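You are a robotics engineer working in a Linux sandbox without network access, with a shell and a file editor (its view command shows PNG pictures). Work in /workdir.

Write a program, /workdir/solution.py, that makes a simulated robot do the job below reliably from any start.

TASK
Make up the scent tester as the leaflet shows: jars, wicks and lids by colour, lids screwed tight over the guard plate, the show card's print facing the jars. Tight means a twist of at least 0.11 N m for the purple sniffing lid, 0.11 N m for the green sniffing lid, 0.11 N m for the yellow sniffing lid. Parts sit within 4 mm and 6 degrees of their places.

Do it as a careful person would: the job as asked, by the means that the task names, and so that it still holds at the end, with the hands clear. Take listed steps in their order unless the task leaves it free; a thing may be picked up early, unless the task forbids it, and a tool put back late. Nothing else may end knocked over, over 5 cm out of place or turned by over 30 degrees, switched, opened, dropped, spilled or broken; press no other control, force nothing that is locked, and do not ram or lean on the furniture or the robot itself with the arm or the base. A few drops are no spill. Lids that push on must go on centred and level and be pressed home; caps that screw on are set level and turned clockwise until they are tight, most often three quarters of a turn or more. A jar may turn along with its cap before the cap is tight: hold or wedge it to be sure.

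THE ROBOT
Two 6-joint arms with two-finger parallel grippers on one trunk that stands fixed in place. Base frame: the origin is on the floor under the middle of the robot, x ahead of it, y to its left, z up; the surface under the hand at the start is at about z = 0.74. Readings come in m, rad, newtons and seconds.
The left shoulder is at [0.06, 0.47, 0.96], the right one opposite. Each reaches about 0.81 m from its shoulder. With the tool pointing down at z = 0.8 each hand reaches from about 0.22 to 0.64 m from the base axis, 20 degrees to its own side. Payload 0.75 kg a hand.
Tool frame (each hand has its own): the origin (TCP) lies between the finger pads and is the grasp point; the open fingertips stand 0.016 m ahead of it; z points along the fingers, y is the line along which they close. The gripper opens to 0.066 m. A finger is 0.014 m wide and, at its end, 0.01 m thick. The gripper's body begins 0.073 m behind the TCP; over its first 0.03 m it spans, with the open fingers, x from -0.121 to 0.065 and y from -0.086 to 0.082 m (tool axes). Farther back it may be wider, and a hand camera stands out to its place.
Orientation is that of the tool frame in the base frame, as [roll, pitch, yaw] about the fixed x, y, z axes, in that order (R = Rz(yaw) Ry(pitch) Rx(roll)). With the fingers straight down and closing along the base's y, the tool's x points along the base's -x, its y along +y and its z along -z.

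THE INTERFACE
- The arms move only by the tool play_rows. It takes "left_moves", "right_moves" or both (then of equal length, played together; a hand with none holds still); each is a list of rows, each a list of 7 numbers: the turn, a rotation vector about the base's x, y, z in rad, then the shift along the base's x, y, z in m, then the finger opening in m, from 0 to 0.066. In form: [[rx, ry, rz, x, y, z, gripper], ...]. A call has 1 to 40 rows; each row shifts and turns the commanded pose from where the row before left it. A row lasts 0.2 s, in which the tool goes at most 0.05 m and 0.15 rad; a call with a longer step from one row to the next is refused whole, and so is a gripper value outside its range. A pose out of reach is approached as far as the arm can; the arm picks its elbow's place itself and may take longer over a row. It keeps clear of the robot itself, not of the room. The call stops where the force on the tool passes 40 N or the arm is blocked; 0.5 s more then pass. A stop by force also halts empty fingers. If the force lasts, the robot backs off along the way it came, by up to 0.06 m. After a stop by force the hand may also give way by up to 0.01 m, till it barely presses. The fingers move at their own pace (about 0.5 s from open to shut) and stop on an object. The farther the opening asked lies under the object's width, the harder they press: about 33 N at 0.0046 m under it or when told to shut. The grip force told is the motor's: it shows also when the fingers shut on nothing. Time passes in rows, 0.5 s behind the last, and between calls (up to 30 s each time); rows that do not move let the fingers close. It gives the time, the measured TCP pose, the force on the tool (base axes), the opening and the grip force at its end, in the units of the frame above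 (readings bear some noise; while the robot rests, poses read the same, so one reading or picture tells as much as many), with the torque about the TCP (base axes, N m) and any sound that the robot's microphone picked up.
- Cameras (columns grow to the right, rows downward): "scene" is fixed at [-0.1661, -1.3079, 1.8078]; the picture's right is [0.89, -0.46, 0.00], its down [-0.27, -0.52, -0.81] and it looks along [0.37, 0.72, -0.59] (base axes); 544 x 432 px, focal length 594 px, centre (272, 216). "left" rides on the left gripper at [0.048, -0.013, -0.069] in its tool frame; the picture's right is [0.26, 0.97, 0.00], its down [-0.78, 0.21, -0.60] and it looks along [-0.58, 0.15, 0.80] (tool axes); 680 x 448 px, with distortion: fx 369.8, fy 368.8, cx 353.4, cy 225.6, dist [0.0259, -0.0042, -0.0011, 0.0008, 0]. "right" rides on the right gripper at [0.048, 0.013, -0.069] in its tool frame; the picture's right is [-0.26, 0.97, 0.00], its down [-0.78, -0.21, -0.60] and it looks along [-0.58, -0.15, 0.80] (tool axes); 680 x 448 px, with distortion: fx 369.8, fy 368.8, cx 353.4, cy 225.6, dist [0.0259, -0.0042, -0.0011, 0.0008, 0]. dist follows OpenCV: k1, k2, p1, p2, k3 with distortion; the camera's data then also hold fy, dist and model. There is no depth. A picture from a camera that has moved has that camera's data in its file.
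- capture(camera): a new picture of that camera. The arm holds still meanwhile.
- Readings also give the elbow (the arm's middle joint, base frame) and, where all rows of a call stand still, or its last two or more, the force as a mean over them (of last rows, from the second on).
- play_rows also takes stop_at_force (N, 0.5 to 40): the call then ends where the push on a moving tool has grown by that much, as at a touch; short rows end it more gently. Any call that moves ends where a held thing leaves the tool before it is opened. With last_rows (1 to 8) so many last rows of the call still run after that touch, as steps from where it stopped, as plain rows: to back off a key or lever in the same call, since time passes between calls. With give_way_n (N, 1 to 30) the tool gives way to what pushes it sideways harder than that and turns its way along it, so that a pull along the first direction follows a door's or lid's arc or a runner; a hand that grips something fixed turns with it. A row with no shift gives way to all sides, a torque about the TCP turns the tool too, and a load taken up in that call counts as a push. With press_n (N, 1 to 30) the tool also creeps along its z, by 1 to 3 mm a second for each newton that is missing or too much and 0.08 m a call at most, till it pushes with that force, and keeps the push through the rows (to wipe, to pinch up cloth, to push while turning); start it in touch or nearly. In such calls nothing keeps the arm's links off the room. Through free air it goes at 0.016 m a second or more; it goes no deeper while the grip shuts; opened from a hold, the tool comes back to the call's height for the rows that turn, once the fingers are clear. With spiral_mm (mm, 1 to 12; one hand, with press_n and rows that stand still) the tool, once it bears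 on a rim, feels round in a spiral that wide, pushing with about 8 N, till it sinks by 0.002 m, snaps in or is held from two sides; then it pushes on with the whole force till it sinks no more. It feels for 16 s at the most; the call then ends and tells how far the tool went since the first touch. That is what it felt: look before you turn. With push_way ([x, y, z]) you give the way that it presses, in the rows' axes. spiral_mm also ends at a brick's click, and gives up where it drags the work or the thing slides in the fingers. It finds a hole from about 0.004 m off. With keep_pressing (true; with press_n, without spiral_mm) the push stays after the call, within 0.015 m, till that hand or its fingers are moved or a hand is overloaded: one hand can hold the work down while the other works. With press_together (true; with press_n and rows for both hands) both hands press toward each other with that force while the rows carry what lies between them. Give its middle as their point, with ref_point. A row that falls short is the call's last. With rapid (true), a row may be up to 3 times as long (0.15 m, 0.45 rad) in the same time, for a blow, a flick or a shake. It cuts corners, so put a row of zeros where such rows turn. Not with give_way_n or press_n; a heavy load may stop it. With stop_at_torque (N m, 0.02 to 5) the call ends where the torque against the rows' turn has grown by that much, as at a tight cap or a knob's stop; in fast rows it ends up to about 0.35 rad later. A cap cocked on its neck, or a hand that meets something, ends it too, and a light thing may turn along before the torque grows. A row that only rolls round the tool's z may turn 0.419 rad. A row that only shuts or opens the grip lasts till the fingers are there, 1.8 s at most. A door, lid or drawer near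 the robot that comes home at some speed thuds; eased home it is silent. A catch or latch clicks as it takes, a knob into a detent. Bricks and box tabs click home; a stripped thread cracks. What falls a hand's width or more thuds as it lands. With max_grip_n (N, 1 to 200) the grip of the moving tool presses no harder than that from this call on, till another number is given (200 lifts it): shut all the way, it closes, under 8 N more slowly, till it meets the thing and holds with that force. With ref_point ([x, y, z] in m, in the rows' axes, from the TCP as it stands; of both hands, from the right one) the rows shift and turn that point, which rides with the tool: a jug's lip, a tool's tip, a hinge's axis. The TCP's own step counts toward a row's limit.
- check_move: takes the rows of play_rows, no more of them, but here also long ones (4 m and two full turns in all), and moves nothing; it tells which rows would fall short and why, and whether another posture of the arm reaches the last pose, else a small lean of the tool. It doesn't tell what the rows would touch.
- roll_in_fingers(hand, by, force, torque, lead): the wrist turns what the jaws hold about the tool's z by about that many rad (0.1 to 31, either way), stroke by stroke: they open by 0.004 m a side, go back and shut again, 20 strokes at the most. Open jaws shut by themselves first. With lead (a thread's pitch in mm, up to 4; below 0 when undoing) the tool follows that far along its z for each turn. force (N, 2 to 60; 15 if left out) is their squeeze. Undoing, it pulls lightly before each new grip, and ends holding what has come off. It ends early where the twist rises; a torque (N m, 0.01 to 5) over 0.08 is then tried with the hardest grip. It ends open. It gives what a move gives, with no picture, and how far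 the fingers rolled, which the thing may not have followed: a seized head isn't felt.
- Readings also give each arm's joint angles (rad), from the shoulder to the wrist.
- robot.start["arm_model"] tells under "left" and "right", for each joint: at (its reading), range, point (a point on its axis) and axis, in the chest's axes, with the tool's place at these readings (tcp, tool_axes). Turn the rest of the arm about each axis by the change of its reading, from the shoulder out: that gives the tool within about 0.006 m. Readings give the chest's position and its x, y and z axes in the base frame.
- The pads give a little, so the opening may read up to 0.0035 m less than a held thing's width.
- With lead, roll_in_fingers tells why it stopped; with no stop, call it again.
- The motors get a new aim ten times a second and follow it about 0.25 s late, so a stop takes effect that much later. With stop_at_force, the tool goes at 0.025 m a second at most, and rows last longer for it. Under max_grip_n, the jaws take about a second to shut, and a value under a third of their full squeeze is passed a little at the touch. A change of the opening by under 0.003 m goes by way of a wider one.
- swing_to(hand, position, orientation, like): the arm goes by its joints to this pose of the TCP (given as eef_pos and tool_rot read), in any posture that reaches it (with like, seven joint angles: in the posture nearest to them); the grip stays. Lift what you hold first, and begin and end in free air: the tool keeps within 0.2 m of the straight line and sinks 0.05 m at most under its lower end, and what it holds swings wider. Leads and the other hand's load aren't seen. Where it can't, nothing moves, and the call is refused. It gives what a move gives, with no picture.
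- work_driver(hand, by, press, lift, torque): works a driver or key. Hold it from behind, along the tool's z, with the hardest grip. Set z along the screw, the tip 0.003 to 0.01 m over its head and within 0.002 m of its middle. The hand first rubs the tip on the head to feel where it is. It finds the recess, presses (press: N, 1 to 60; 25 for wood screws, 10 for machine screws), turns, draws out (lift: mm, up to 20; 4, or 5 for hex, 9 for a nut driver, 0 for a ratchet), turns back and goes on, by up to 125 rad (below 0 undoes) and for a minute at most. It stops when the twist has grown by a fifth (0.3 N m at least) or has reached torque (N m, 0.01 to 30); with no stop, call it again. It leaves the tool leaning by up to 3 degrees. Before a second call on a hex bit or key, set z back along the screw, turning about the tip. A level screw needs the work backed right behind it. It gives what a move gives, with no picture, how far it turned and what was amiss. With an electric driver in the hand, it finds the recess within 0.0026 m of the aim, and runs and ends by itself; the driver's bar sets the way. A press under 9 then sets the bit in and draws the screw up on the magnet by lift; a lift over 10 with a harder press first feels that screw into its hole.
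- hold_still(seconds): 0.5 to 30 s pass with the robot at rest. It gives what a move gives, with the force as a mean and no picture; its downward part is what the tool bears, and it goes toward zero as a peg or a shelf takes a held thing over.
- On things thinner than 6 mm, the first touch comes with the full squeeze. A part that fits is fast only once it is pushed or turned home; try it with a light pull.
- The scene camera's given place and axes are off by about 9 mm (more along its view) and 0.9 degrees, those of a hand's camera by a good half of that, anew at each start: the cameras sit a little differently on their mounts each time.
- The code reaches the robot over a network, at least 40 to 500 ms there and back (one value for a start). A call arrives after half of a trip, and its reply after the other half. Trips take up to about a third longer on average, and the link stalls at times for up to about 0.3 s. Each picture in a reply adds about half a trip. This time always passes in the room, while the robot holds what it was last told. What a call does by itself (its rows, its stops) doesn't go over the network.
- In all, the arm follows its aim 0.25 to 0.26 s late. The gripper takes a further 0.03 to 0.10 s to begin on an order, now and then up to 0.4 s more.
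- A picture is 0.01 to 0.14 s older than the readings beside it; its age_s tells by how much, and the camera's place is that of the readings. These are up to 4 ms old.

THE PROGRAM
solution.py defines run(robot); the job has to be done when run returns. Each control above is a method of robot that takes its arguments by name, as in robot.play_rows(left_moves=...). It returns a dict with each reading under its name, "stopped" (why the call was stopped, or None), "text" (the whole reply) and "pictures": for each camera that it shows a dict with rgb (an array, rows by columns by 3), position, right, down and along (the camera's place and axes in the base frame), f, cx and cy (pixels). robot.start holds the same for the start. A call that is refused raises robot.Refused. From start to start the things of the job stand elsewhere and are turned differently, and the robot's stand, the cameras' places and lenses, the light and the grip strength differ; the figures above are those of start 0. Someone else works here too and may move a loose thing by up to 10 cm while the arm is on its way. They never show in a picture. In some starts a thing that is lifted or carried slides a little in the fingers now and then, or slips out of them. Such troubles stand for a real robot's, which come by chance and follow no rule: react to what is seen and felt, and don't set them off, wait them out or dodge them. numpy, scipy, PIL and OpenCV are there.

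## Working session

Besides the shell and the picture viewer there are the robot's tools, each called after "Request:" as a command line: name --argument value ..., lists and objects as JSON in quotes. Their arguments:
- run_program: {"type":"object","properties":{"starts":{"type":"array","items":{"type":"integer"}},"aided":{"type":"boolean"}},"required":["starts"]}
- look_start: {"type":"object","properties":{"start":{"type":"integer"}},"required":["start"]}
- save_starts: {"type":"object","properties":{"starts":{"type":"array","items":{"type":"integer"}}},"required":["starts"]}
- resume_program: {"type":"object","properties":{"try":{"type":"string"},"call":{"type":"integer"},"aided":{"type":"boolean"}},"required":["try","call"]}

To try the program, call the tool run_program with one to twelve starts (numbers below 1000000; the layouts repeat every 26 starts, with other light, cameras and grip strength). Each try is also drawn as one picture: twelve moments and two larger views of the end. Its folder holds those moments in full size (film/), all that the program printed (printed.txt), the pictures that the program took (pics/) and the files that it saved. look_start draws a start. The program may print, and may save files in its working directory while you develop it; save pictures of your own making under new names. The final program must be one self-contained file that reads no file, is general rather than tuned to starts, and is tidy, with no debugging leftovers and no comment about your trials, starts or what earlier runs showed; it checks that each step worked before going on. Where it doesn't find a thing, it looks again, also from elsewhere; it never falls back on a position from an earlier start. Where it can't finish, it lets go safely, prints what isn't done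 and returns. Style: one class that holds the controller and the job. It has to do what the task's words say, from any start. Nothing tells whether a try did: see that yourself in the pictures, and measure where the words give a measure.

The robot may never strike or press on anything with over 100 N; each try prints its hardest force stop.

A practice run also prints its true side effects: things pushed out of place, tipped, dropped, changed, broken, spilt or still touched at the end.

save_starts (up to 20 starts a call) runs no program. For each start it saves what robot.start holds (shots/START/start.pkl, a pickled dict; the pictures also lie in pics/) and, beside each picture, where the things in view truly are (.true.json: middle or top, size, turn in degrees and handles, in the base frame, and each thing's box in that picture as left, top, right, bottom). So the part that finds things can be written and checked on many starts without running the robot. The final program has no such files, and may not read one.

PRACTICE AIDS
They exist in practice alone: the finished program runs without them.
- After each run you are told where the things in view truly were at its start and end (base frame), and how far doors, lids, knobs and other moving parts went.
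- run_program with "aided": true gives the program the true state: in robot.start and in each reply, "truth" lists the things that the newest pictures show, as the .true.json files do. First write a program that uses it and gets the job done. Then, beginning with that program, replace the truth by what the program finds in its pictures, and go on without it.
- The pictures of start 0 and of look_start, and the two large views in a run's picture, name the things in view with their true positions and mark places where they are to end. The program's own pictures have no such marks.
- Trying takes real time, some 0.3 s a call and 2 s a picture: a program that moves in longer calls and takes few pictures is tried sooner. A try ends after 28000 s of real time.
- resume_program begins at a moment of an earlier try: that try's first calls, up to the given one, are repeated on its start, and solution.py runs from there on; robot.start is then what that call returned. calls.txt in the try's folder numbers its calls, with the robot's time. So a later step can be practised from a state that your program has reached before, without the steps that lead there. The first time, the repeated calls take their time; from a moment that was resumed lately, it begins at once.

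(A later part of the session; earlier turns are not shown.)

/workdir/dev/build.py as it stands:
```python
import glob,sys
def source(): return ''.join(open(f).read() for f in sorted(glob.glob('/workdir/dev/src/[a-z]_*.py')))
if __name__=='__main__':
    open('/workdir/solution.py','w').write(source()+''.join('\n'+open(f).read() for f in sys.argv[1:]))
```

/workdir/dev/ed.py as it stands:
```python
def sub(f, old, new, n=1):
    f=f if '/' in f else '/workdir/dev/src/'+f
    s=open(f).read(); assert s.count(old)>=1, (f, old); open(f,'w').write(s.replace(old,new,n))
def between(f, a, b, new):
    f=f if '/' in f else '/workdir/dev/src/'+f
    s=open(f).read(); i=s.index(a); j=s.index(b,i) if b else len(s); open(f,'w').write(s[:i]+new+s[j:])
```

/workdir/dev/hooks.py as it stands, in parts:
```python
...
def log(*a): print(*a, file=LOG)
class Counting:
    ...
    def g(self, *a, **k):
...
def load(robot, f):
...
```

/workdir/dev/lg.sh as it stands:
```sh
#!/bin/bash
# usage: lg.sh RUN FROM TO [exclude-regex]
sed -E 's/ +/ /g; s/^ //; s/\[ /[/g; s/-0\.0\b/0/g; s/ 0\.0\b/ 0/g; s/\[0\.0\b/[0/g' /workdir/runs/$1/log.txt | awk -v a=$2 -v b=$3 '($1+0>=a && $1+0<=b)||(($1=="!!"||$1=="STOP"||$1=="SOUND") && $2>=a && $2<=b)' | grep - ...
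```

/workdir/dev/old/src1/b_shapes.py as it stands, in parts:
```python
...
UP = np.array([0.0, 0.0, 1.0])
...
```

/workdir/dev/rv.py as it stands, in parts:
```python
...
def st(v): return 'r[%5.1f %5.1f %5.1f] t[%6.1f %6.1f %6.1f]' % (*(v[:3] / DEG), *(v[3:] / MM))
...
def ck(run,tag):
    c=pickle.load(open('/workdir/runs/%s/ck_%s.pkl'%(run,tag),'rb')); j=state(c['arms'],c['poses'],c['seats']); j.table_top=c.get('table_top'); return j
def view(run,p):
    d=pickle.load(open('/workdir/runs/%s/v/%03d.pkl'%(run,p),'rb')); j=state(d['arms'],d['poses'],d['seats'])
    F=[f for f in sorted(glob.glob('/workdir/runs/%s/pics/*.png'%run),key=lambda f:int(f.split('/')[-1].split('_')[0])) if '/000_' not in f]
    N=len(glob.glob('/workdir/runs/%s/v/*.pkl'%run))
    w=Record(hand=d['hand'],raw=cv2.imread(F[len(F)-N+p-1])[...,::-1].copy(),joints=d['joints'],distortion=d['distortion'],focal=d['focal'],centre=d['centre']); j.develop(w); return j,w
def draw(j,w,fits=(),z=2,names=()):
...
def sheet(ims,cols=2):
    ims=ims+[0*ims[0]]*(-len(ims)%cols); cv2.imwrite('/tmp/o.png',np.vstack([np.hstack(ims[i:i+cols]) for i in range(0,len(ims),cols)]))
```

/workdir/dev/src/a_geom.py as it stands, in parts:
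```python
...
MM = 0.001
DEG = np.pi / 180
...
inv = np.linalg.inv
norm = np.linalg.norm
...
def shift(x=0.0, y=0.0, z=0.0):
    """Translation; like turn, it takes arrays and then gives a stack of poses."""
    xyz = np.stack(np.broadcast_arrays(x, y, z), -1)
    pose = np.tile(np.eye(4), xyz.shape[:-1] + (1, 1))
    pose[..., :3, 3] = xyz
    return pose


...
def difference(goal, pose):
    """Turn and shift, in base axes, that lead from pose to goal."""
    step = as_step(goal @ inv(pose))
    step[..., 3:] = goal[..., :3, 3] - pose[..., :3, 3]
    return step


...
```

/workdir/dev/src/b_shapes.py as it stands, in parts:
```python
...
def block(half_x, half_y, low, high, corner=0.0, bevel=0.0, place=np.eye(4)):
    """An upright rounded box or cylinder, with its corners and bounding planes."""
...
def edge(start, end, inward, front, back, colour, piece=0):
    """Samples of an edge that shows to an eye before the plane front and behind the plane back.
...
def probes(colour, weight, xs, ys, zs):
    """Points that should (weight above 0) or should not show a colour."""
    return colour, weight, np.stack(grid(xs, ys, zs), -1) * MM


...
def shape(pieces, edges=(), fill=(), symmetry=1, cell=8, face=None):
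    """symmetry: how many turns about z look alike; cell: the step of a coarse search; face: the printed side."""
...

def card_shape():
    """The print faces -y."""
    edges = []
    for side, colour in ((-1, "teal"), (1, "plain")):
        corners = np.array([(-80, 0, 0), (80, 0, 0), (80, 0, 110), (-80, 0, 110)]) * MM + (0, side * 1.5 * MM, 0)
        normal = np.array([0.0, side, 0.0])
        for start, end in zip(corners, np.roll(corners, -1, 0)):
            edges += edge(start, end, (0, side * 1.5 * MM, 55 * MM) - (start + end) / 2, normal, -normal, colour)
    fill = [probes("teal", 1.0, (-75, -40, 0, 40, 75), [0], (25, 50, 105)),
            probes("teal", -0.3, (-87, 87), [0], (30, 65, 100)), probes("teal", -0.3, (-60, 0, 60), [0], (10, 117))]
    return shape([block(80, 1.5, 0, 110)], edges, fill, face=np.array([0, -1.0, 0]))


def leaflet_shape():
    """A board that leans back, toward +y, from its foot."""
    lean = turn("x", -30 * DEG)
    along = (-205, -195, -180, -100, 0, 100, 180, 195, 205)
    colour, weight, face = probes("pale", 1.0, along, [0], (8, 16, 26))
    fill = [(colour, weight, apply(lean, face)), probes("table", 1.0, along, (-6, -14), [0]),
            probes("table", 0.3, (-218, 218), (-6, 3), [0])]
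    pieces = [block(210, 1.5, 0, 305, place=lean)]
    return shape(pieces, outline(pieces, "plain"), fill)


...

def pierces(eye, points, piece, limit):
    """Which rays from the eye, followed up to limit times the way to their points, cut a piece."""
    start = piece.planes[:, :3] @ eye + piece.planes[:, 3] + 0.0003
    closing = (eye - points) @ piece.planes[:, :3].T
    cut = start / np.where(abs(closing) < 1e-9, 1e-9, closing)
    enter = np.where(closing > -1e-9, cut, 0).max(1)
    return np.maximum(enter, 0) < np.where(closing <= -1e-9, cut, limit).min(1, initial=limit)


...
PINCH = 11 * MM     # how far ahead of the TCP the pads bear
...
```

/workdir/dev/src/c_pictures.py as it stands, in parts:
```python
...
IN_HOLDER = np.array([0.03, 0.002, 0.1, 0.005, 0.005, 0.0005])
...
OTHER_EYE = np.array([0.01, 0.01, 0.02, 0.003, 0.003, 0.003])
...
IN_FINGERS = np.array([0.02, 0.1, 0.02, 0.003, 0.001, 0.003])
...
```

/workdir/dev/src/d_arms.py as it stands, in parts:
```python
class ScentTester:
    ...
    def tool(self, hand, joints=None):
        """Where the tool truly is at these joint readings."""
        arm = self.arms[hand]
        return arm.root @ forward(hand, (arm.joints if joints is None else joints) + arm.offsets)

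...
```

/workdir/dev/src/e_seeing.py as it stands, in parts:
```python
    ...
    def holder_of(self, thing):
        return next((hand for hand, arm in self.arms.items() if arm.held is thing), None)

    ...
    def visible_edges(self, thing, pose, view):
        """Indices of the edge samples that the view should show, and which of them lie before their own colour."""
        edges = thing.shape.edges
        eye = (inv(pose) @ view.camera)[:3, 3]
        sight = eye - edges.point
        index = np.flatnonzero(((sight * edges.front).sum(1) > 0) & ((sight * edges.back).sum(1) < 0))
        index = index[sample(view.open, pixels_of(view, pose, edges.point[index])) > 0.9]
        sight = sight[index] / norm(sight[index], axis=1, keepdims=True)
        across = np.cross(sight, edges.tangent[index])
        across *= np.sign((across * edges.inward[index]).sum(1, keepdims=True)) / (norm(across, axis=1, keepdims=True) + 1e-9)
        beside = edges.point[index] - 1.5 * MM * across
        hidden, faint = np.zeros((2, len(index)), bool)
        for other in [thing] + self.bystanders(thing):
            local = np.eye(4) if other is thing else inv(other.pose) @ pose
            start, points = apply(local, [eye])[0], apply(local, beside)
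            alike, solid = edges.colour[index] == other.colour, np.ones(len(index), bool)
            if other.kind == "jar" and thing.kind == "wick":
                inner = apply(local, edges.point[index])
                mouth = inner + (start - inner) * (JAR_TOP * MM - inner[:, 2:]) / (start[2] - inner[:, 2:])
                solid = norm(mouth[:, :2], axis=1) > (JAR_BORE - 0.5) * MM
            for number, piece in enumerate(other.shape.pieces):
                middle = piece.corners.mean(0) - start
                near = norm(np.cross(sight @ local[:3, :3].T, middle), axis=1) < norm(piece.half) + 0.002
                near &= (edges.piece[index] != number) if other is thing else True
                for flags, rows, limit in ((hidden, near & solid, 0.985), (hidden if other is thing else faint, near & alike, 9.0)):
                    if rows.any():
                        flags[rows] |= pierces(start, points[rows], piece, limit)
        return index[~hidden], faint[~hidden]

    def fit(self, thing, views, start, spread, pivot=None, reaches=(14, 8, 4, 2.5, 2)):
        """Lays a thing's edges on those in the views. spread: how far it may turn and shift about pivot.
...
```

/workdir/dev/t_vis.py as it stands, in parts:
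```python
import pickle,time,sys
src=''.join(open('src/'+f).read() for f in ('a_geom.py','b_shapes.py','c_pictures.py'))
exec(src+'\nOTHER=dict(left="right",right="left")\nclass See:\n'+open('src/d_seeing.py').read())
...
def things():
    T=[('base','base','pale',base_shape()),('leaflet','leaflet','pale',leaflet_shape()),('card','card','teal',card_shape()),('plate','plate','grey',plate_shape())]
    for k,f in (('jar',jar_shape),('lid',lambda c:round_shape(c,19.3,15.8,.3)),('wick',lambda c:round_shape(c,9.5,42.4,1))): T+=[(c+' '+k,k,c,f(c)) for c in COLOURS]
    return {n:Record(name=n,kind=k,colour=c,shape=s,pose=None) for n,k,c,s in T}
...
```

View /tmp/o.png

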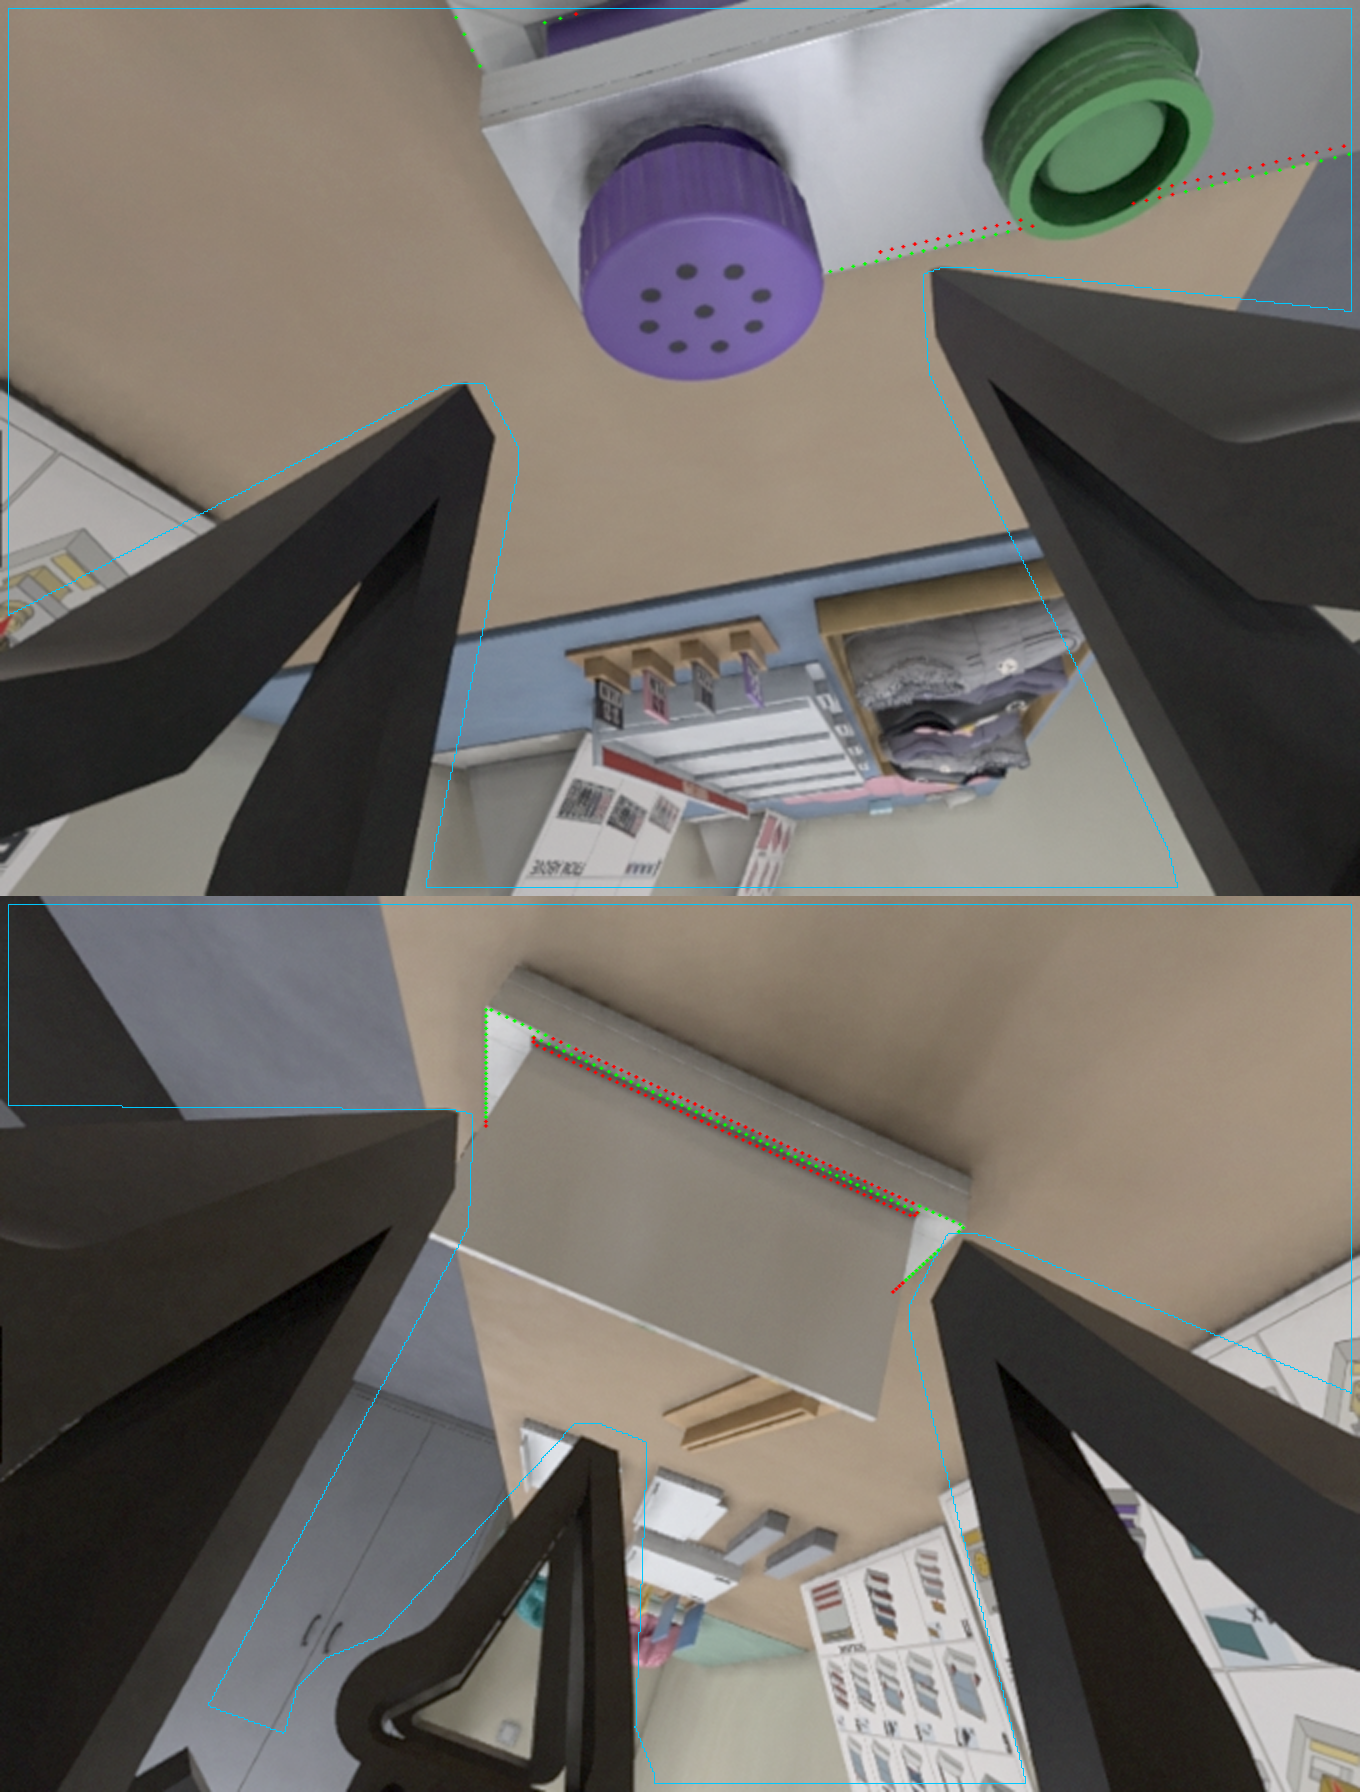

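```bash
cd /workdir/dev; ./lg.sh 024_start21 200 215 | head -30; python3 - <<'E'
from rv import *
ims=[]
for p in (121,122,123,124,125,126):
    j,w=view('024_start21',p); c=j.things['card']; h=j.holder_of(c)
    f=j.fit(c,[w],c.pose,IN_FINGERS if h else IN_HOLDER, j.tool(h)@shift(z=PINCH) if h else None); print(p,w.hand,f.share,f.met,f.expected,st(difference(f.pose,c.pose)))
    ims.append(draw(j,w,[(c,f)],1))
sheet(ims,2)
E
```

```text
200 p61 slide r[0.2 -0.2 -0.2] t[1.1 0.8 1.3] Fz 3
201 p61 settle r[0.1 0 -0.2] t[0.4 0.4 -0.8]
202 p62 sight plate share 0.86 met 231 n1 r[0 0 0] t[-0.1 -0.1 0.1]
203 p62 slide r[0 -0.1 -0.1] t[-0.1 0.2 -1.1] Fz 6
206 p62 settle r[-0.1 0.1 0.1] t[-1.3 -0.2 -2.5]
207 p62 fingers 0 -> 7.6 32.6N
208 p62 slide r[0.2 -0.4 -0.3] t[1.5 0.9 3.0] Fz -6
209 p63 measure_held plate share 0.86 met 118 n1 r[-0.5 0 -0.1] t[0.2 -1.0 2.1]
209 p63 advance CK plate done False cpu 40
209 p63 plan ======== plate right cost 3.6 table held
STOP 210 in row 7 (right hand): the held thing left the tool; the commanded pose is now the measured one
211 p63 anchor right True [0.71 -1.58 2.49 -2.12 0.08 0.99]
!! 211 the right arm was stopped: stopped in row 7 (right hand): the held thing left the tool; the commanded pose is now the measured one
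213 p63 fingers 16.0 -> 16.2 0.1N
215 p63 fingers 66.0 -> 66.2 0.1N
215 p63 recover ok
121 right 0.6091954022988506 53 87.0 r[ -0.0   0.4  -0.2] t[  -2.1    3.6    0.0]
122 right 0.8279569892473119 77 93.0 r[  0.0   0.0  -0.0] t[   0.0   -0.2    0.0]
123 right 0.627906976744186 27 43.0 r[ -1.1   0.9   0.8] t[  -2.2   -2.9   -1.1]
124 right 0.7608695652173914 35 46.0 r[  1.0  -1.5  -1.2] t[   4.3    0.8    1.4]
125 left 0.10273972602739725 15 146.0 r[ -0.9   1.6   0.1] t[  -3.6   -4.9   -4.7]
126 right 0.8571428571428571 30 35.0 r[  2.2   4.2   0.7] t[  -8.5    3.9    3.6]
```

View /tmp/o.png

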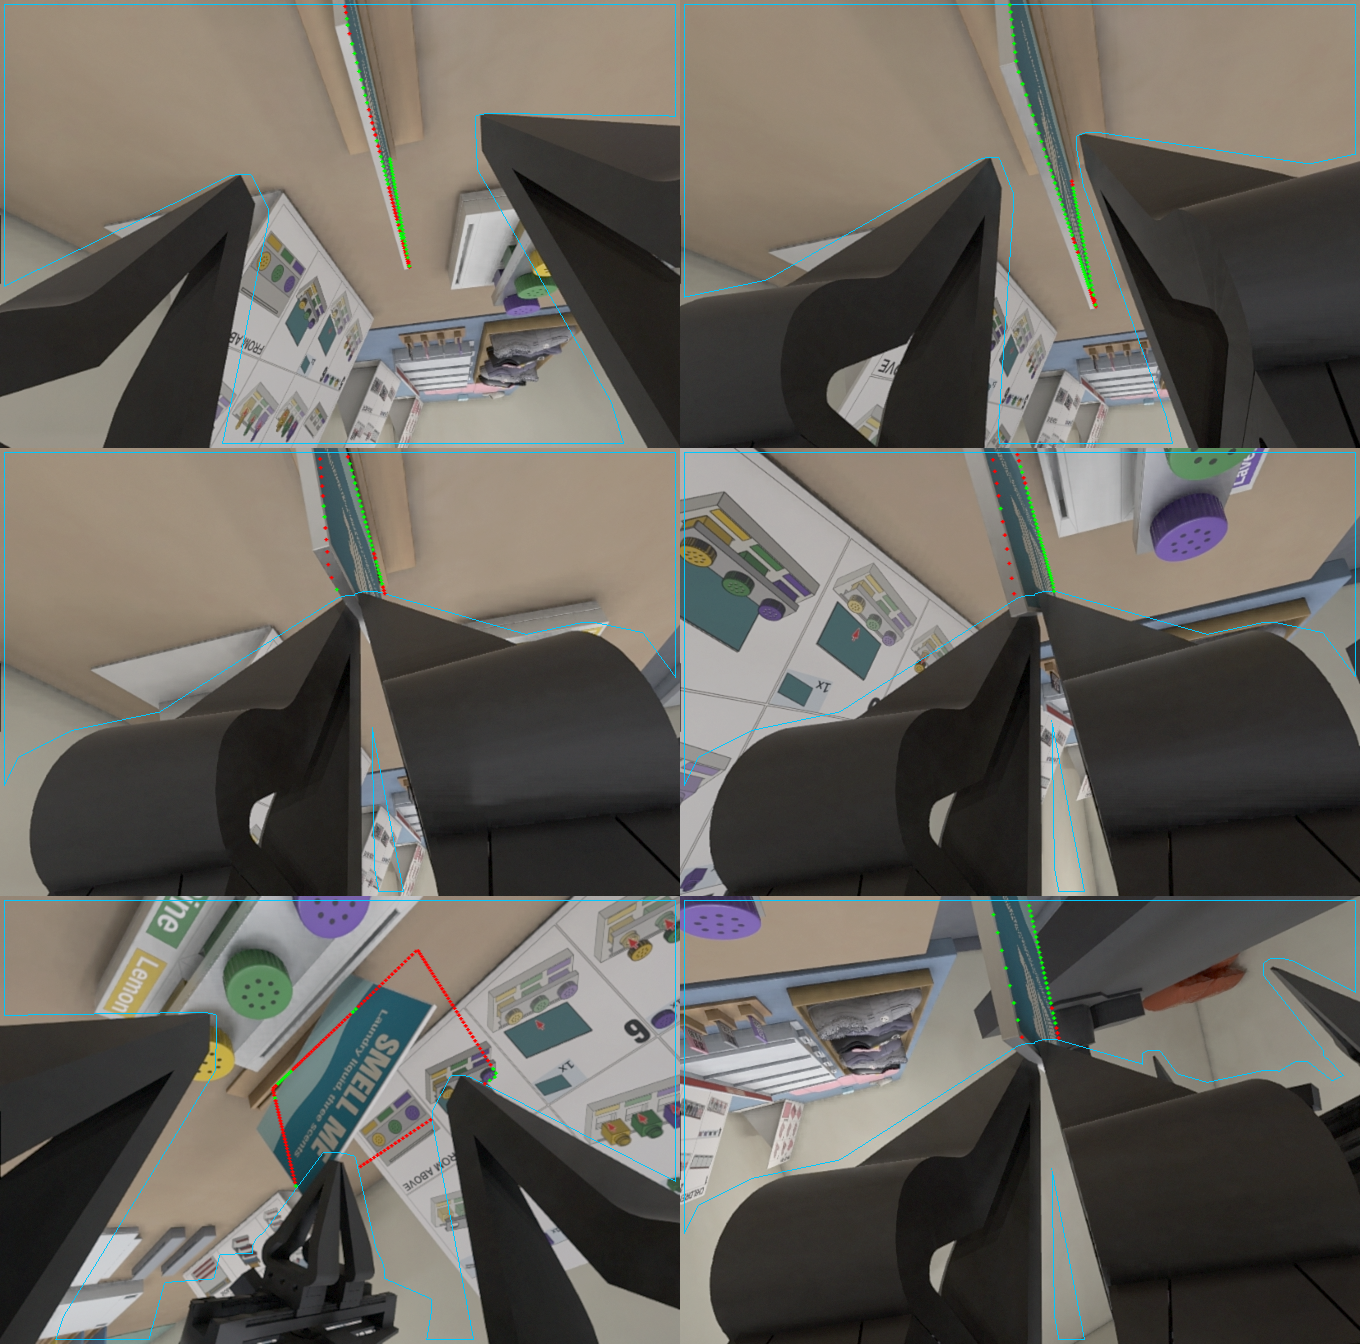

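```bash
cd /workdir/dev; python3 - <<'E'
from rv import *
import re
for d in sorted(glob.glob('/workdir/runs/0[12]*')):
    try: L=open(d+'/log.txt').read().split('\n')
    except: continue
    out=[]
    for l in L:
        m=re.match(r'\s*(\d+) p(\d+)\s+\S+ measure_held card share (\S+) met (\d+) n(\d+) r\[\s*(\S+)\s+(\S+)\s+(\S+)\] t\[\s*(\S+)\s+(\S+)\s+(\S+)\]',l)
        if m:
            try: v=pickle.load(open(d+'/v/%03d.pkl'%int(m[2]),'rb'))
            except: continue
            h=[h for h,a in v['arms'].items() if a['held']=='card'][0]; g=inv(v['arms'][h]['grip'])@shift(z=PINCH)
            out.append('%s%s x%.0f z%.0f t%.0f: %s (%s,%s)'%(h[0],'*' if v['hand']!=h else '',g[0,3]/MM,g[2,3]/MM,np.arcsin(-g[2,0])/DEG,m[7],m[9],m[11]))
    if out: print(d.split('/')[-1],' | '.join(out))
E
```

```text
019_start0 r* x-0 z94 t7: -1.0 (2.4,1.7) | r* x-2 z96 t6: 0.2 (-0.1,1.4) | r* x-2 z98 t7: 0.2 (-0.0,-0.5) | r* x-2 z97 t7: -0.2 (-0.1,-0.1) | r* x-2 z97 t7: 0.1 (0.3,1.2) | r* x-2 z98 t7: -0.2 (-0.2,-1.0) | r* x-2 z97 t7: 0.1 (0.4,0.7) | r* x-2 z98 t7: -0.3 (-0.3,-1.1) | r* x-2 z97 t6: 0.4 (0.3,2.4) | r* x-2 z99 t7: -0.1 (-0.2,-2.0) | r* x-2 z97 t7: 0.2 (0.5,1.1) | r* x-2 z99 t7: -0.5 (-0.6,-1.2) | r* x-2 z97 t6: -0.4 (0.4,0.2)
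019_start17 l* x-44 z95 t23: 0.8 (0.6,0.7) | l* x-44 z96 t23: -0.1 (-0.3,0.0) | l* x-44 z96 t23: -0.0 (0.2,-0.6) | l* x-44 z95 t23: -0.2 (0.2,1.6) | l* x-44 z97 t23: 0.2 (-0.7,-0.3)
019_start25 l* x-66 z96 t30: -0.3 (2.6,0.5) | l* x-64 z97 t30: -0.5 (0.9,-1.3) | l* x-63 z97 t29: -0.1 (0.4,0.1) | l* x-62 z97 t29: -0.3 (0.3,-1.3) | l* x-61 z96 t29: 0.1 (-1.4,0.8) | l* x-63 z96 t29: 0.1 (0.9,-0.1) | l* x-62 z96 t29: 0.0 (0.2,0.2) | l* x-62 z96 t29: -0.1 (-0.3,-0.2) | l* x-62 z96 t29: -1.2 (-0.3,0.2) | l* x-63 z96 t28: -0.1 (0.2,-0.7) | l* x-62 z96 t28: -0.0 (-0.7,-0.4) | l* x-63 z95 t27: 0.0 (1.0,0.7) | l* x-62 z96 t28: -0.3 (-0.5,-0.9) | l* x-62 z95 t27: 0.5 (-0.7,0.8) | l* x-63 z95 t28: 0.2 (0.5,-1.2) | l* x-62 z94 t28: -0.3 (-0.9,-1.3)
019_start4 r x66 z96 t52: -11.6 (-1.4,-0.2) | r x67 z95 t41: 6.8 (0.7,0.6) | r x67 z96 t48: 0.0 (-0.3,-0.0) | r x67 z96 t48: -0.1 (-0.1,0.1) | r x67 z96 t48: 0.0 (0.0,-0.0) | r x67 z96 t48: 0.7 (0.3,-0.2)
020_start2 r x44 z96 t38: -0.9 (1.4,-1.0) | r* x42 z96 t37: 1.0 (-0.3,-4.1) | r* x40 z92 t38: -0.2 (0.1,0.1) | r* x40 z93 t37: 0.1 (-0.8,-0.3)
020_start4 r x66 z94 t7: 4.6 (0.3,-1.6) | r* x67 z93 t12: -0.3 (3.0,-2.6) | r* x70 z91 t12: 1.2 (-0.5,2.0)
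021_start0 r x-0 z94 t7: -0.2 (-0.0,-0.0) | r* x0 z94 t7: 0.6 (1.8,-1.4) | r* x-2 z93 t8: -0.1 (0.2,0.4)
021_start21 r x44 z95 t23: -7.4 (-5.8,8.9) | r* x52 z102 t15: 6.9 (-15.8,-0.3) | r* x68 z97 t23: -0.4 (-0.5,1.6) | r* x69 z98 t22: 0.0 (0.5,-1.6) | r* x68 z97 t22: -0.3 (-0.4,-0.7) | r x22 z96 t30: -0.3 (-0.2,-0.4) | r* x22 z95 t30: 0.2 (0.1,-2.4) | r* x21 z93 t30: -0.4 (1.0,0.1)
021_start22 r x-0 z94 t0: -0.2 (-0.0,-1.1) | r* x-0 z93 t-0: 0.4 (2.4,-3.3) | r* x2 z90 t0: 0.3 (-0.9,10.1) | r* x1 z100 t1: 0.3 (-0.9,9.7) | r* x0 z109 t1: 0.6 (-0.8,10.8)
021_start4 r x66 z96 t52: 0.3 (0.3,-0.7) | r* x65 z96 t53: -12.6 (2.4,-3.9)
021_start8 r x22 z96 t-30: -2.7 (0.2,-0.2) | r* x22 z95 t-33: -1.0 (0.5,-0.5) | r* x22 z94 t-34: 0.2 (-0.1,-0.3)
024_start21 r x44 z95 t23: 11.9 (2.1,1.4) | r* x43 z98 t34: 27.6 (14.1,10.8) | r* x46 z115 t62: -7.4 (1.8,-2.6) | l x-44 z96 t30: -1.2 (-0.2,0.1) | l* x-44 z95 t29: 0.8 (0.3,-2.1) | l* x-43 z94 t30: 0.4 (1.0,3.3) | l* x-44 z97 t30: -0.7 (0.7,-3.3)
024_start22 r x-0 z94 t0: -0.7 (0.0,-0.5) | r* x0 z93 t-1: 1.1 (2.0,-2.9) | r* x2 z91 t0: 0.2 (-0.4,8.3) | r* x1 z99 t1: 0.4 (-0.8,5.3) | r* x1 z104 t1: 0.5 (-0.8,12.1)
```

```bash
cd /workdir/dev; python3 - <<'E'
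from rv import *
P=pickle.load(open('/workdir/runs/024_start21/plays.pkl','rb'))
j=ck('024_start21','0566')
for p in P:
    if 565<=p[0]<=574 or 594<=p[0]<=603: print(p[0],p[1],p[2],p[3], j.tool(p[1],p[3])[:3,3]/MM, st(difference(j.tool(p[1],p[6]),j.tool(p[1],p[3]))) if len(p)>6 else '')
print(j.things['leaflet'].pose, j.arms['left'].joints, j.base.pose)
ims=[]
import re
for p in range(115,122):
    j,w=view('024_start22',p); c=j.things['card']; h=j.holder_of(c)
    if h and w.hand!=h:
        f=j.fit(c,[w],c.pose,IN_FINGERS, j.tool(h)@shift(z=PINCH)); print(p,w.hand,f.share,f.met,f.expected,st(difference(f.pose,c.pose)))
        ims.append(draw(j,w,[(c,f)],2)[0:700,300:1200])
sheet(ims,2)
E
```

```text
565 right [  0.12   0.62   1.12   0.44   1.28  -1.58] [  0.12   0.67   1.13   0.44   1.28  -1.58] [584.07 -324.64 908.18] r[  0.2  -0.5   0.2] t[   1.2    0.5    1.1]
567 right [  0.59   0.79   1.00   0.57   0.97  -1.15] [  0.57   0.76   0.99   0.58   0.96  -1.16] [539.37 -50.76 922.93] 
569 right [  0.57   0.69   0.91   0.55   1.03  -1.11] [  0.57   0.73   0.94   0.55   1.02  -1.12] [540.25 -53.46 952.72] r[  0.1   0.1   0.2] t[   0.6    1.4    0.8]
570 right [  0.59   0.79   1.00   0.57   0.97  -1.15] [  0.58   0.78   0.99   0.58   0.97  -1.15] [534.45 -48.93 913.00] r[ -1.6   1.7   0.5] t[  -8.2    1.3  -18.5]
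571 left [  0.97   0.41   1.41  -0.41   0.95   0.02] [  0.96   0.41   1.42  -0.40   0.96   0.02] [418.17  70.06 959.29] r[ -0.0  -0.1   0.1] t[  -0.2   -0.7   -1.2]
574 right [  0.58   0.70   0.92   0.56   1.04  -1.10] [  0.58   0.75   0.95   0.55   1.04  -1.11] [528.50 -48.70 935.74] r[  0.7  -0.7  -0.4] t[   5.5   -0.2    6.1]
594 left [  0.58   0.95   0.65   0.47   1.26  -1.13] [  0.58   0.98   0.66   0.47   1.26  -1.12] [535.66  53.42 879.66] r[ -0.6  -0.8  -0.2] t[   0.3   -2.0   13.3]
595 right [  0.97   0.44   1.49  -0.41   0.85  -0.01] [  0.96   0.45   1.50  -0.40   0.85  -0.01] [411.18 -64.59 916.43] r[  0.1  -0.3  -0.3] t[  -1.6   -0.6    4.3]
598 left [  0.58   0.95   0.65   0.49   1.24  -1.14] [  0.58   0.98   0.66   0.48   1.24  -1.13] [538.44  50.53 883.53] r[  0.1   0.1  -0.1] t[  -0.6    0.2   -1.9]
599 left [  0.58   0.95   0.66   0.48   1.24  -1.14] [  0.58   0.98   0.66   0.48   1.24  -1.13] [538.63  50.42 883.33] r[  0.1   0.3  -0.1] t[  -0.8    0.5   -1.1]
600 left [  0.59   0.95   0.65   0.47   1.24  -1.14] [  0.58   0.98   0.65   0.47   1.25  -1.13] [537.28  50.88 882.98] r[ -0.3   0.0   0.2] t[   0.2   -0.5   -0.2]
601 left [  0.59   0.95   0.65   0.47   1.24  -1.13] [  0.58   0.98   0.67   0.47   1.23  -1.13] [537.22  50.14 878.78] r[  0.0  -0.1  -0.2] t[   0.0   -0.2    4.3]
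602 left [  0.57   0.95   0.65   0.49   1.24  -1.15] [  0.58   0.98   0.65   0.49   1.25  -1.14] [539.17  50.22 889.18] r[  0.3   0.6   0.1] t[  -1.1    1.0   -8.2]
603 left [  0.58   0.97   0.54   0.47   1.34  -1.09] [  0.58   0.97   0.55   0.47   1.34  -1.09] [540.08  51.11 921.16] r[  0.0   0.1  -0.1] t[  -0.9   -0.9   -2.0]
[[  0.01   1.00  -0.01   0.69]
 [ -1.00   0.01  -0.00   0.05]
 [ -0.00   0.01   1.00   0.74]
 [  0.00   0.00   0.00   1.00]] [  0.25  -0.55   2.19   0.02   1.47   0.29] [[ -0.08   1.00   0.00   0.47]
 [ -1.00  -0.08   0.00   0.01]
 [  0.00  -0.00   1.00   0.74]
 [  0.00   0.00   0.00   1.00]]
115 left 0.9635036496350365 132 137.0 r[ -0.3   0.8  -0.1] t[  -3.2   -0.1    0.8]
117 left 0.7552447552447552 108 143.0 r[  1.6   0.3  -2.4] t[  -0.1    3.1   -1.6]
119 left 0.7246376811594203 100 138.0 r[  8.0  -1.7   1.7] t[  -0.1   16.3    6.8]
121 left 0.6418918918918919 95 148.0 r[  0.2  -0.1   0.7] t[  -0.2   -0.1   -9.9]
```

View /tmp/o.png

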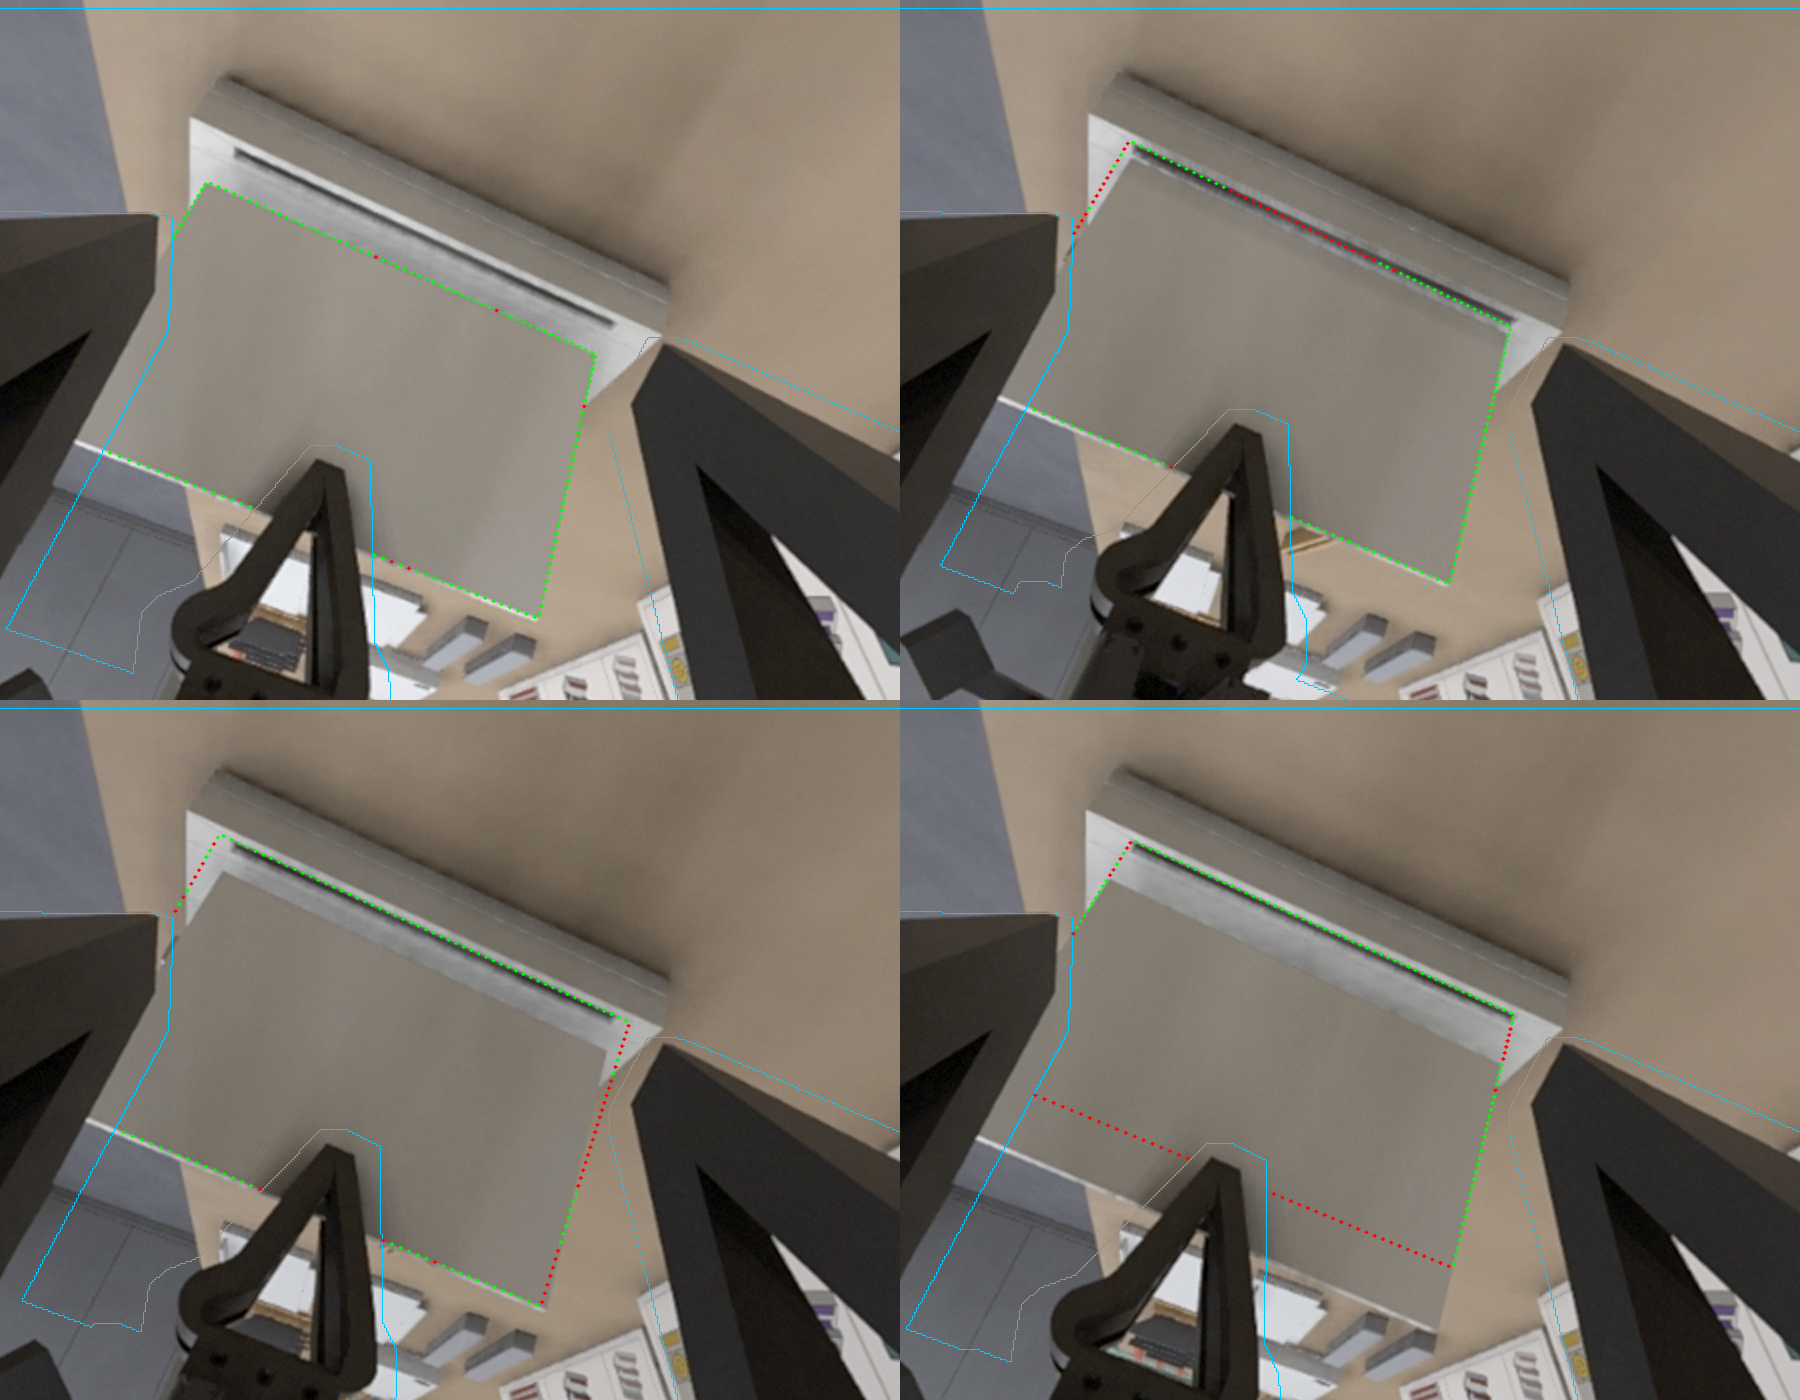

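```bash
cd /workdir/dev; python3 - <<'E'
import re,glob,numpy as np
for d in sorted(glob.glob('/workdir/runs/0[12]*'),key=lambda d:(int(d.split('start')[1]),d)):
    if d.split('/')[-1][:3] not in('018','019','020','021','024'): continue
    try: L=open(d+'/log.txt').read().split('\n')
    except: continue
    out=[]; N=0; F=[]
    for l in L:
        m=re.match(r'\s*(\d+) p(\d+)\s+\S+ measure_held (.*) share (\S+) met (\d+) n(\d+) r\[\s*(\S+)\s+(\S+)\s+(\S+)\] t\[\s*(\S+)\s+(\S+)\s+(\S+)\]',l)
        if m:
            v=np.array(m.groups()[6:],float); N+=1
            if abs(v[1])>3 or np.hypot(v[3],v[5])>3.5: out.append('%s %s:%.0f(%.0f,%.0f)'%(m[1],m[3].replace('purple ','p').replace('green ','g').replace('yellow ','y'),v[1],v[3],v[5]))
        if 'left the tool' in l and 'STOP' in l or 'slipped' in l: out.append('SLIP@'+l.split()[1])
        m=re.search(r'fingers 0.0 -> (\S+) (\S+)N',l)
        if m and float(m[2])>22: F.append(float(m[2]))
    print(d.split('/')[-1],N,'F%.0f'%np.median(F),' '.join(out))
E
```

```text
018_start0 9 F33 
019_start0 45 F33 285 plate:-0(2,6)
020_start0 0 Fnan 
021_start0 39 F33 
018_start1 21 F30 107 yjar:0(0,6) 154 gwick:-0(-0,5)
018_start2 12 F33 
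019_start2 33 F33 147 pwick:6(-0,-0) 149 pwick:-3(-0,1) 255 plid:7(-0,-0) 268 plid:7(0,-1) 294 plid:6(0,-0)
020_start2 38 F33 520 card:1(-0,-4)
019_start4 44 F33 413 glid:13(0,-0) 586 card:-12(-1,-0) 599 card:7(1,1)
020_start4 43 F33 622 card:5(0,-2) 627 card:-0(3,-3)
021_start4 39 F33 578 card:-13(2,-4)
024_start4 35 F33 182 ywick:7(-1,1) 185 ywick:2(-2,3) 187 ywick:-6(2,-2) SLIP@524
019_start5 84 F25 
020_start5 2 F25 
021_start5 32 F25 257 plate:-1(0,4)
024_start5 30 F25 279 plate:0(3,8)
021_start8 39 F23 
019_start17 34 F33 SLIP@113 391 glid:5(0,1) 484 ylid:4(-0,0)
021_start21 40 F33 121 yjar:-2(1,5) 261 plid:2(1,4) 598 card:-7(-6,9) 602 card:7(-16,-0)
024_start21 40 F33 SLIP@210 245 plate:0(1,3) 566 card:12(2,1) 573 card:28(14,11) 579 card:-7(2,-3)
021_start22 39 F33 110 yjar:1(2,7) 204 plate:1(-0,5) 497 card:0(2,-3) 500 card:0(-1,10) 504 card:0(-1,10) 508 card:1(-1,11)
024_start22 39 F33 74 pjar:0(3,10) 117 gjar:0(1,4) 137 yjar:1(2,7) 187 gwick:5(-2,3) 530 card:1(2,-3) 534 card:0(-0,8) 541 card:0(-1,5) 544 card:0(-1,12)
019_start25 47 F23 
numpy/_core/fromnumeric.py:3860: RuntimeWarning: Mean of empty slice.
  return _methods._mean(a, axis=axis, dtype=dtype,
numpy/_core/_methods.py:144: RuntimeWarning: invalid value encountered in scalar divide
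  ret = ret.dtype.type(ret / rcount)
```

```bash
cd /workdir/dev; cat > t_c3.py <<'E'
from rv import *
import re
def cardviews(runs):
    for run in runs:
        for f in sorted(glob.glob('/workdir/runs/%s/v/*.pkl'%run)):
            d=pickle.load(open(f,'rb')); P=d['poses'].get('card')
            if P is None or d['seats'].get('yellow lid') is None: continue
            if norm(P[:3,3]+.1*UP-d['camera'][:3,3])<.36 and int(f[-7:-4])<140: yield run,int(f[-7:-4])
if __name__=='__main__':
  ims=[]
  for run,p in [('024_start21',p) for p in (121,122,123,124,126,128,129,130)]+[('024_start4',112),('024_start4',113)]+[('024_start22',p) for p in (111,112,113,114,115,117,119,122)]:
    j,w=view(run,p); c=j.things['card']; h=j.holder_of(c)
    f=j.fit(c,[w],c.pose,IN_FINGERS if h==w.hand else OTHER_EYE if h or c.seat is not None else IN_HOLDER, j.tool(h)@shift(z=PINCH) if h==w.hand else None); print(run,p,w.hand,h,'%.2f'%f.share,f.met,f.expected,st(difference(f.pose,c.pose)))
    ims.append(draw(j,w,[(c,f)],1)[:330,170:510])
  sheet(ims,6)
E
python3 t_c3.py > /tmp/a.txt; python3 - <<'E'
from ed import *
between('b_shapes.py','def card_shape():','def leaflet_shape','''def card_shape():
    """The print faces -y. Seen nearly edge-on, the rim shows the edges of the far face as well."""
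    edges = []
    for side, colour in ((-1, "teal"), (1, "blank")):
        corners = np.array([(-80, 0, 0), (80, 0, 0), (80, 0, 110), (-80, 0, 110)]) * MM + (0, side * 1.5 * MM, 0)
        normal = np.array([0.0, side, 0.0])
        for start, end in zip(corners, np.roll(corners, -1, 0)):
            inward = np.cross(end - start, (0, 1, 0)) / norm(end - start)
            edges += edge(start, end, inward, normal, -normal, colour)
            edges += edge(start, end, -normal, normal - 0.5 * inward, normal, "plain")
    fill = [probes("teal", 1.0, (-75, -40, 0, 40, 75), [0], (25, 50, 105)),
            probes("teal", -0.3, (-87, 87), [0], (30, 65, 100)), probes("teal", -0.3, (-60, 0, 60), [0], (10, 117))]
    return shape([block(80, 1.5, 0, 110)], edges, fill, face=np.array([0, -1.0, 0]))


''')
sub('b_shapes.py','''def pierces(eye, points, piece, limit):
    """Which rays from the eye, followed up to limit times the way to their points, cut a piece."""
    start = piece.planes[:, :3] @ eye + piece.planes[:, 3] + 0.0003
''','''def pierces(eye, points, piece, limit, margin):
    """Which rays from the eye, followed up to limit times the way to their points, pass within a margin of a piece."""
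    start = piece.planes[:, :3] @ eye + piece.planes[:, 3] - margin
''')
sub('e_seeing.py','''            alike, solid = edges.colour[index] == other.colour, np.ones(len(index), bool)
''','''            alike, solid = np.isin(edges.colour[index], (other.colour, "blank")), np.ones(len(index), bool)
            margin = 2.5 * MM if thing is self.base and other.kind in ("plate", "card") else -0.3 * MM
''')
sub('e_seeing.py','norm(piece.half) + 0.002','norm(piece.half) + 0.004')
sub('e_seeing.py','piece, limit)','piece, limit, margin)')
E
python3 t_c3.py > /tmp/b.txt; paste -d'\n' /tmp/a.txt /tmp/b.txt
```

```text
024_start21 121 right None 0.61 53 87.0 r[ -0.0   0.4  -0.2] t[  -2.1    3.6    0.0]
024_start21 121 right None 0.74 107 145.0 r[ -0.0   0.7  -0.3] t[  -2.6    1.9    0.1]
024_start21 122 right None 0.83 77 93.0 r[  0.0   0.0  -0.0] t[   0.0   -0.2    0.0]
024_start21 122 right None 0.31 49 158.0 r[ -0.0  -2.4   1.1] t[   3.4    2.5   -0.0]
024_start21 123 right right 0.63 27 43.0 r[ -1.1   0.9   0.8] t[  -2.2   -2.9   -1.1]
024_start21 123 right right 0.55 30 55.0 r[  6.2   0.5   0.7] t[  -2.1    6.5    2.1]
024_start21 124 right right 0.76 35 46.0 r[  1.0  -1.5  -1.2] t[   4.3    0.8    1.4]
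024_start21 124 right right 0.67 37 55.0 r[ -9.8  -1.7  -1.0] t[   4.0  -16.9   -6.6]
024_start21 126 right right 0.86 30 35.0 r[  2.2   4.2   0.7] t[  -8.5    3.9    3.6]
024_start21 126 right right 0.77 33 43.0 r[  0.4   3.2   0.7] t[  -5.9   -1.1    1.7]
024_start21 128 left right 0.84 80 95.0 r[  0.3  -0.4  -0.2] t[  -0.2   -1.9    1.3]
024_start21 128 left right 0.89 119 133.0 r[  0.0  -0.4  -0.1] t[  -0.9   -0.8    2.4]
024_start21 129 left right 0.97 98 101.0 r[ -0.5   0.3   0.3] t[  -1.7    1.2   -0.3]
024_start21 129 left right 0.93 127 136.0 r[ -0.3   0.3   0.3] t[  -2.6    2.8    1.9]
024_start21 130 left left 0.98 44 45.0 r[ -1.1  -0.4   0.6] t[   1.1   -2.0    0.7]
024_start21 130 left left 0.99 72 73.0 r[ -0.6  -0.2   0.6] t[  -0.9    1.2    1.1]
024_start4 112 right None 0.78 38 49.0 r[ -0.0   0.7  -0.7] t[  -1.5   -0.0   -0.0]
024_start4 112 right None 0.85 56 66.0 r[ -0.0   0.8  -0.7] t[  -1.5   -0.9    0.0]
024_start4 113 right None 0.00 0 0 r[ -0.0   0.0  -0.0] t[   0.0    0.0    0.0]
024_start4 113 right None 1.00 36 36.0 r[  0.0  -0.0   0.1] t[   0.1    0.1   -0.1]
024_start22 111 right None 0.96 70 73.0 r[  0.2   0.4  -0.2] t[  -0.7   -0.9    0.0]
024_start22 111 right None 1.00 111 104.8 r[  0.2   0.4  -0.2] t[  -0.6   -0.7   -0.0]
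024_start22 112 right None 0.99 73 74.0 r[  0.0   0.0  -0.0] t[  -0.4   -0.7    0.0]
024_start22 112 right None 1.00 115 107.6 r[  0.0   0.0  -0.0] t[  -0.4   -0.7   -0.1]
024_start22 113 right right 1.00 36 36.0 r[ -0.8   0.1   0.4] t[  -0.3   -1.2    0.5]
024_start22 113 right right 1.00 47 35.8 r[ -0.7   0.0   0.4] t[  -0.3   -1.1   -0.2]
024_start22 114 right right 1.00 37 37.0 r[  1.0  -1.0   0.3] t[   1.6    2.0   -0.1]
024_start22 114 right right 1.00 47 32.2 r[  0.9  -0.7   0.3] t[   1.1    2.1    1.0]
024_start22 115 left right 0.97 133 137.0 r[ -0.4   0.7   0.1] t[  -3.2    0.1    0.9]
024_start22 115 left right 1.00 133 110.6 r[ -0.4   0.7   0.1] t[  -3.2    0.1    0.9]
024_start22 117 left right 0.83 119 144.0 r[  1.0  -0.4  -0.1] t[   0.6   -0.3   -2.7]
024_start22 117 left right 1.00 123 110.8 r[  0.9  -0.5   0.2] t[   0.6   -0.6   -2.7]
024_start22 119 left right 0.51 76 150.0 r[  0.0   0.1  -0.7] t[   0.8   -0.6   -7.8]
024_start22 119 left right 1.00 140 111.4 r[ -1.6  -0.2  -0.4] t[   0.5   -2.3    6.1]
024_start22 122 left None 0.83 138 166.0 r[  1.3  -0.0  -0.1] t[   1.7    4.9   -2.4]
024_start22 122 left None 1.00 130 119.0 r[ -0.6   0.1   0.3] t[   1.0    1.6   -2.1]
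```

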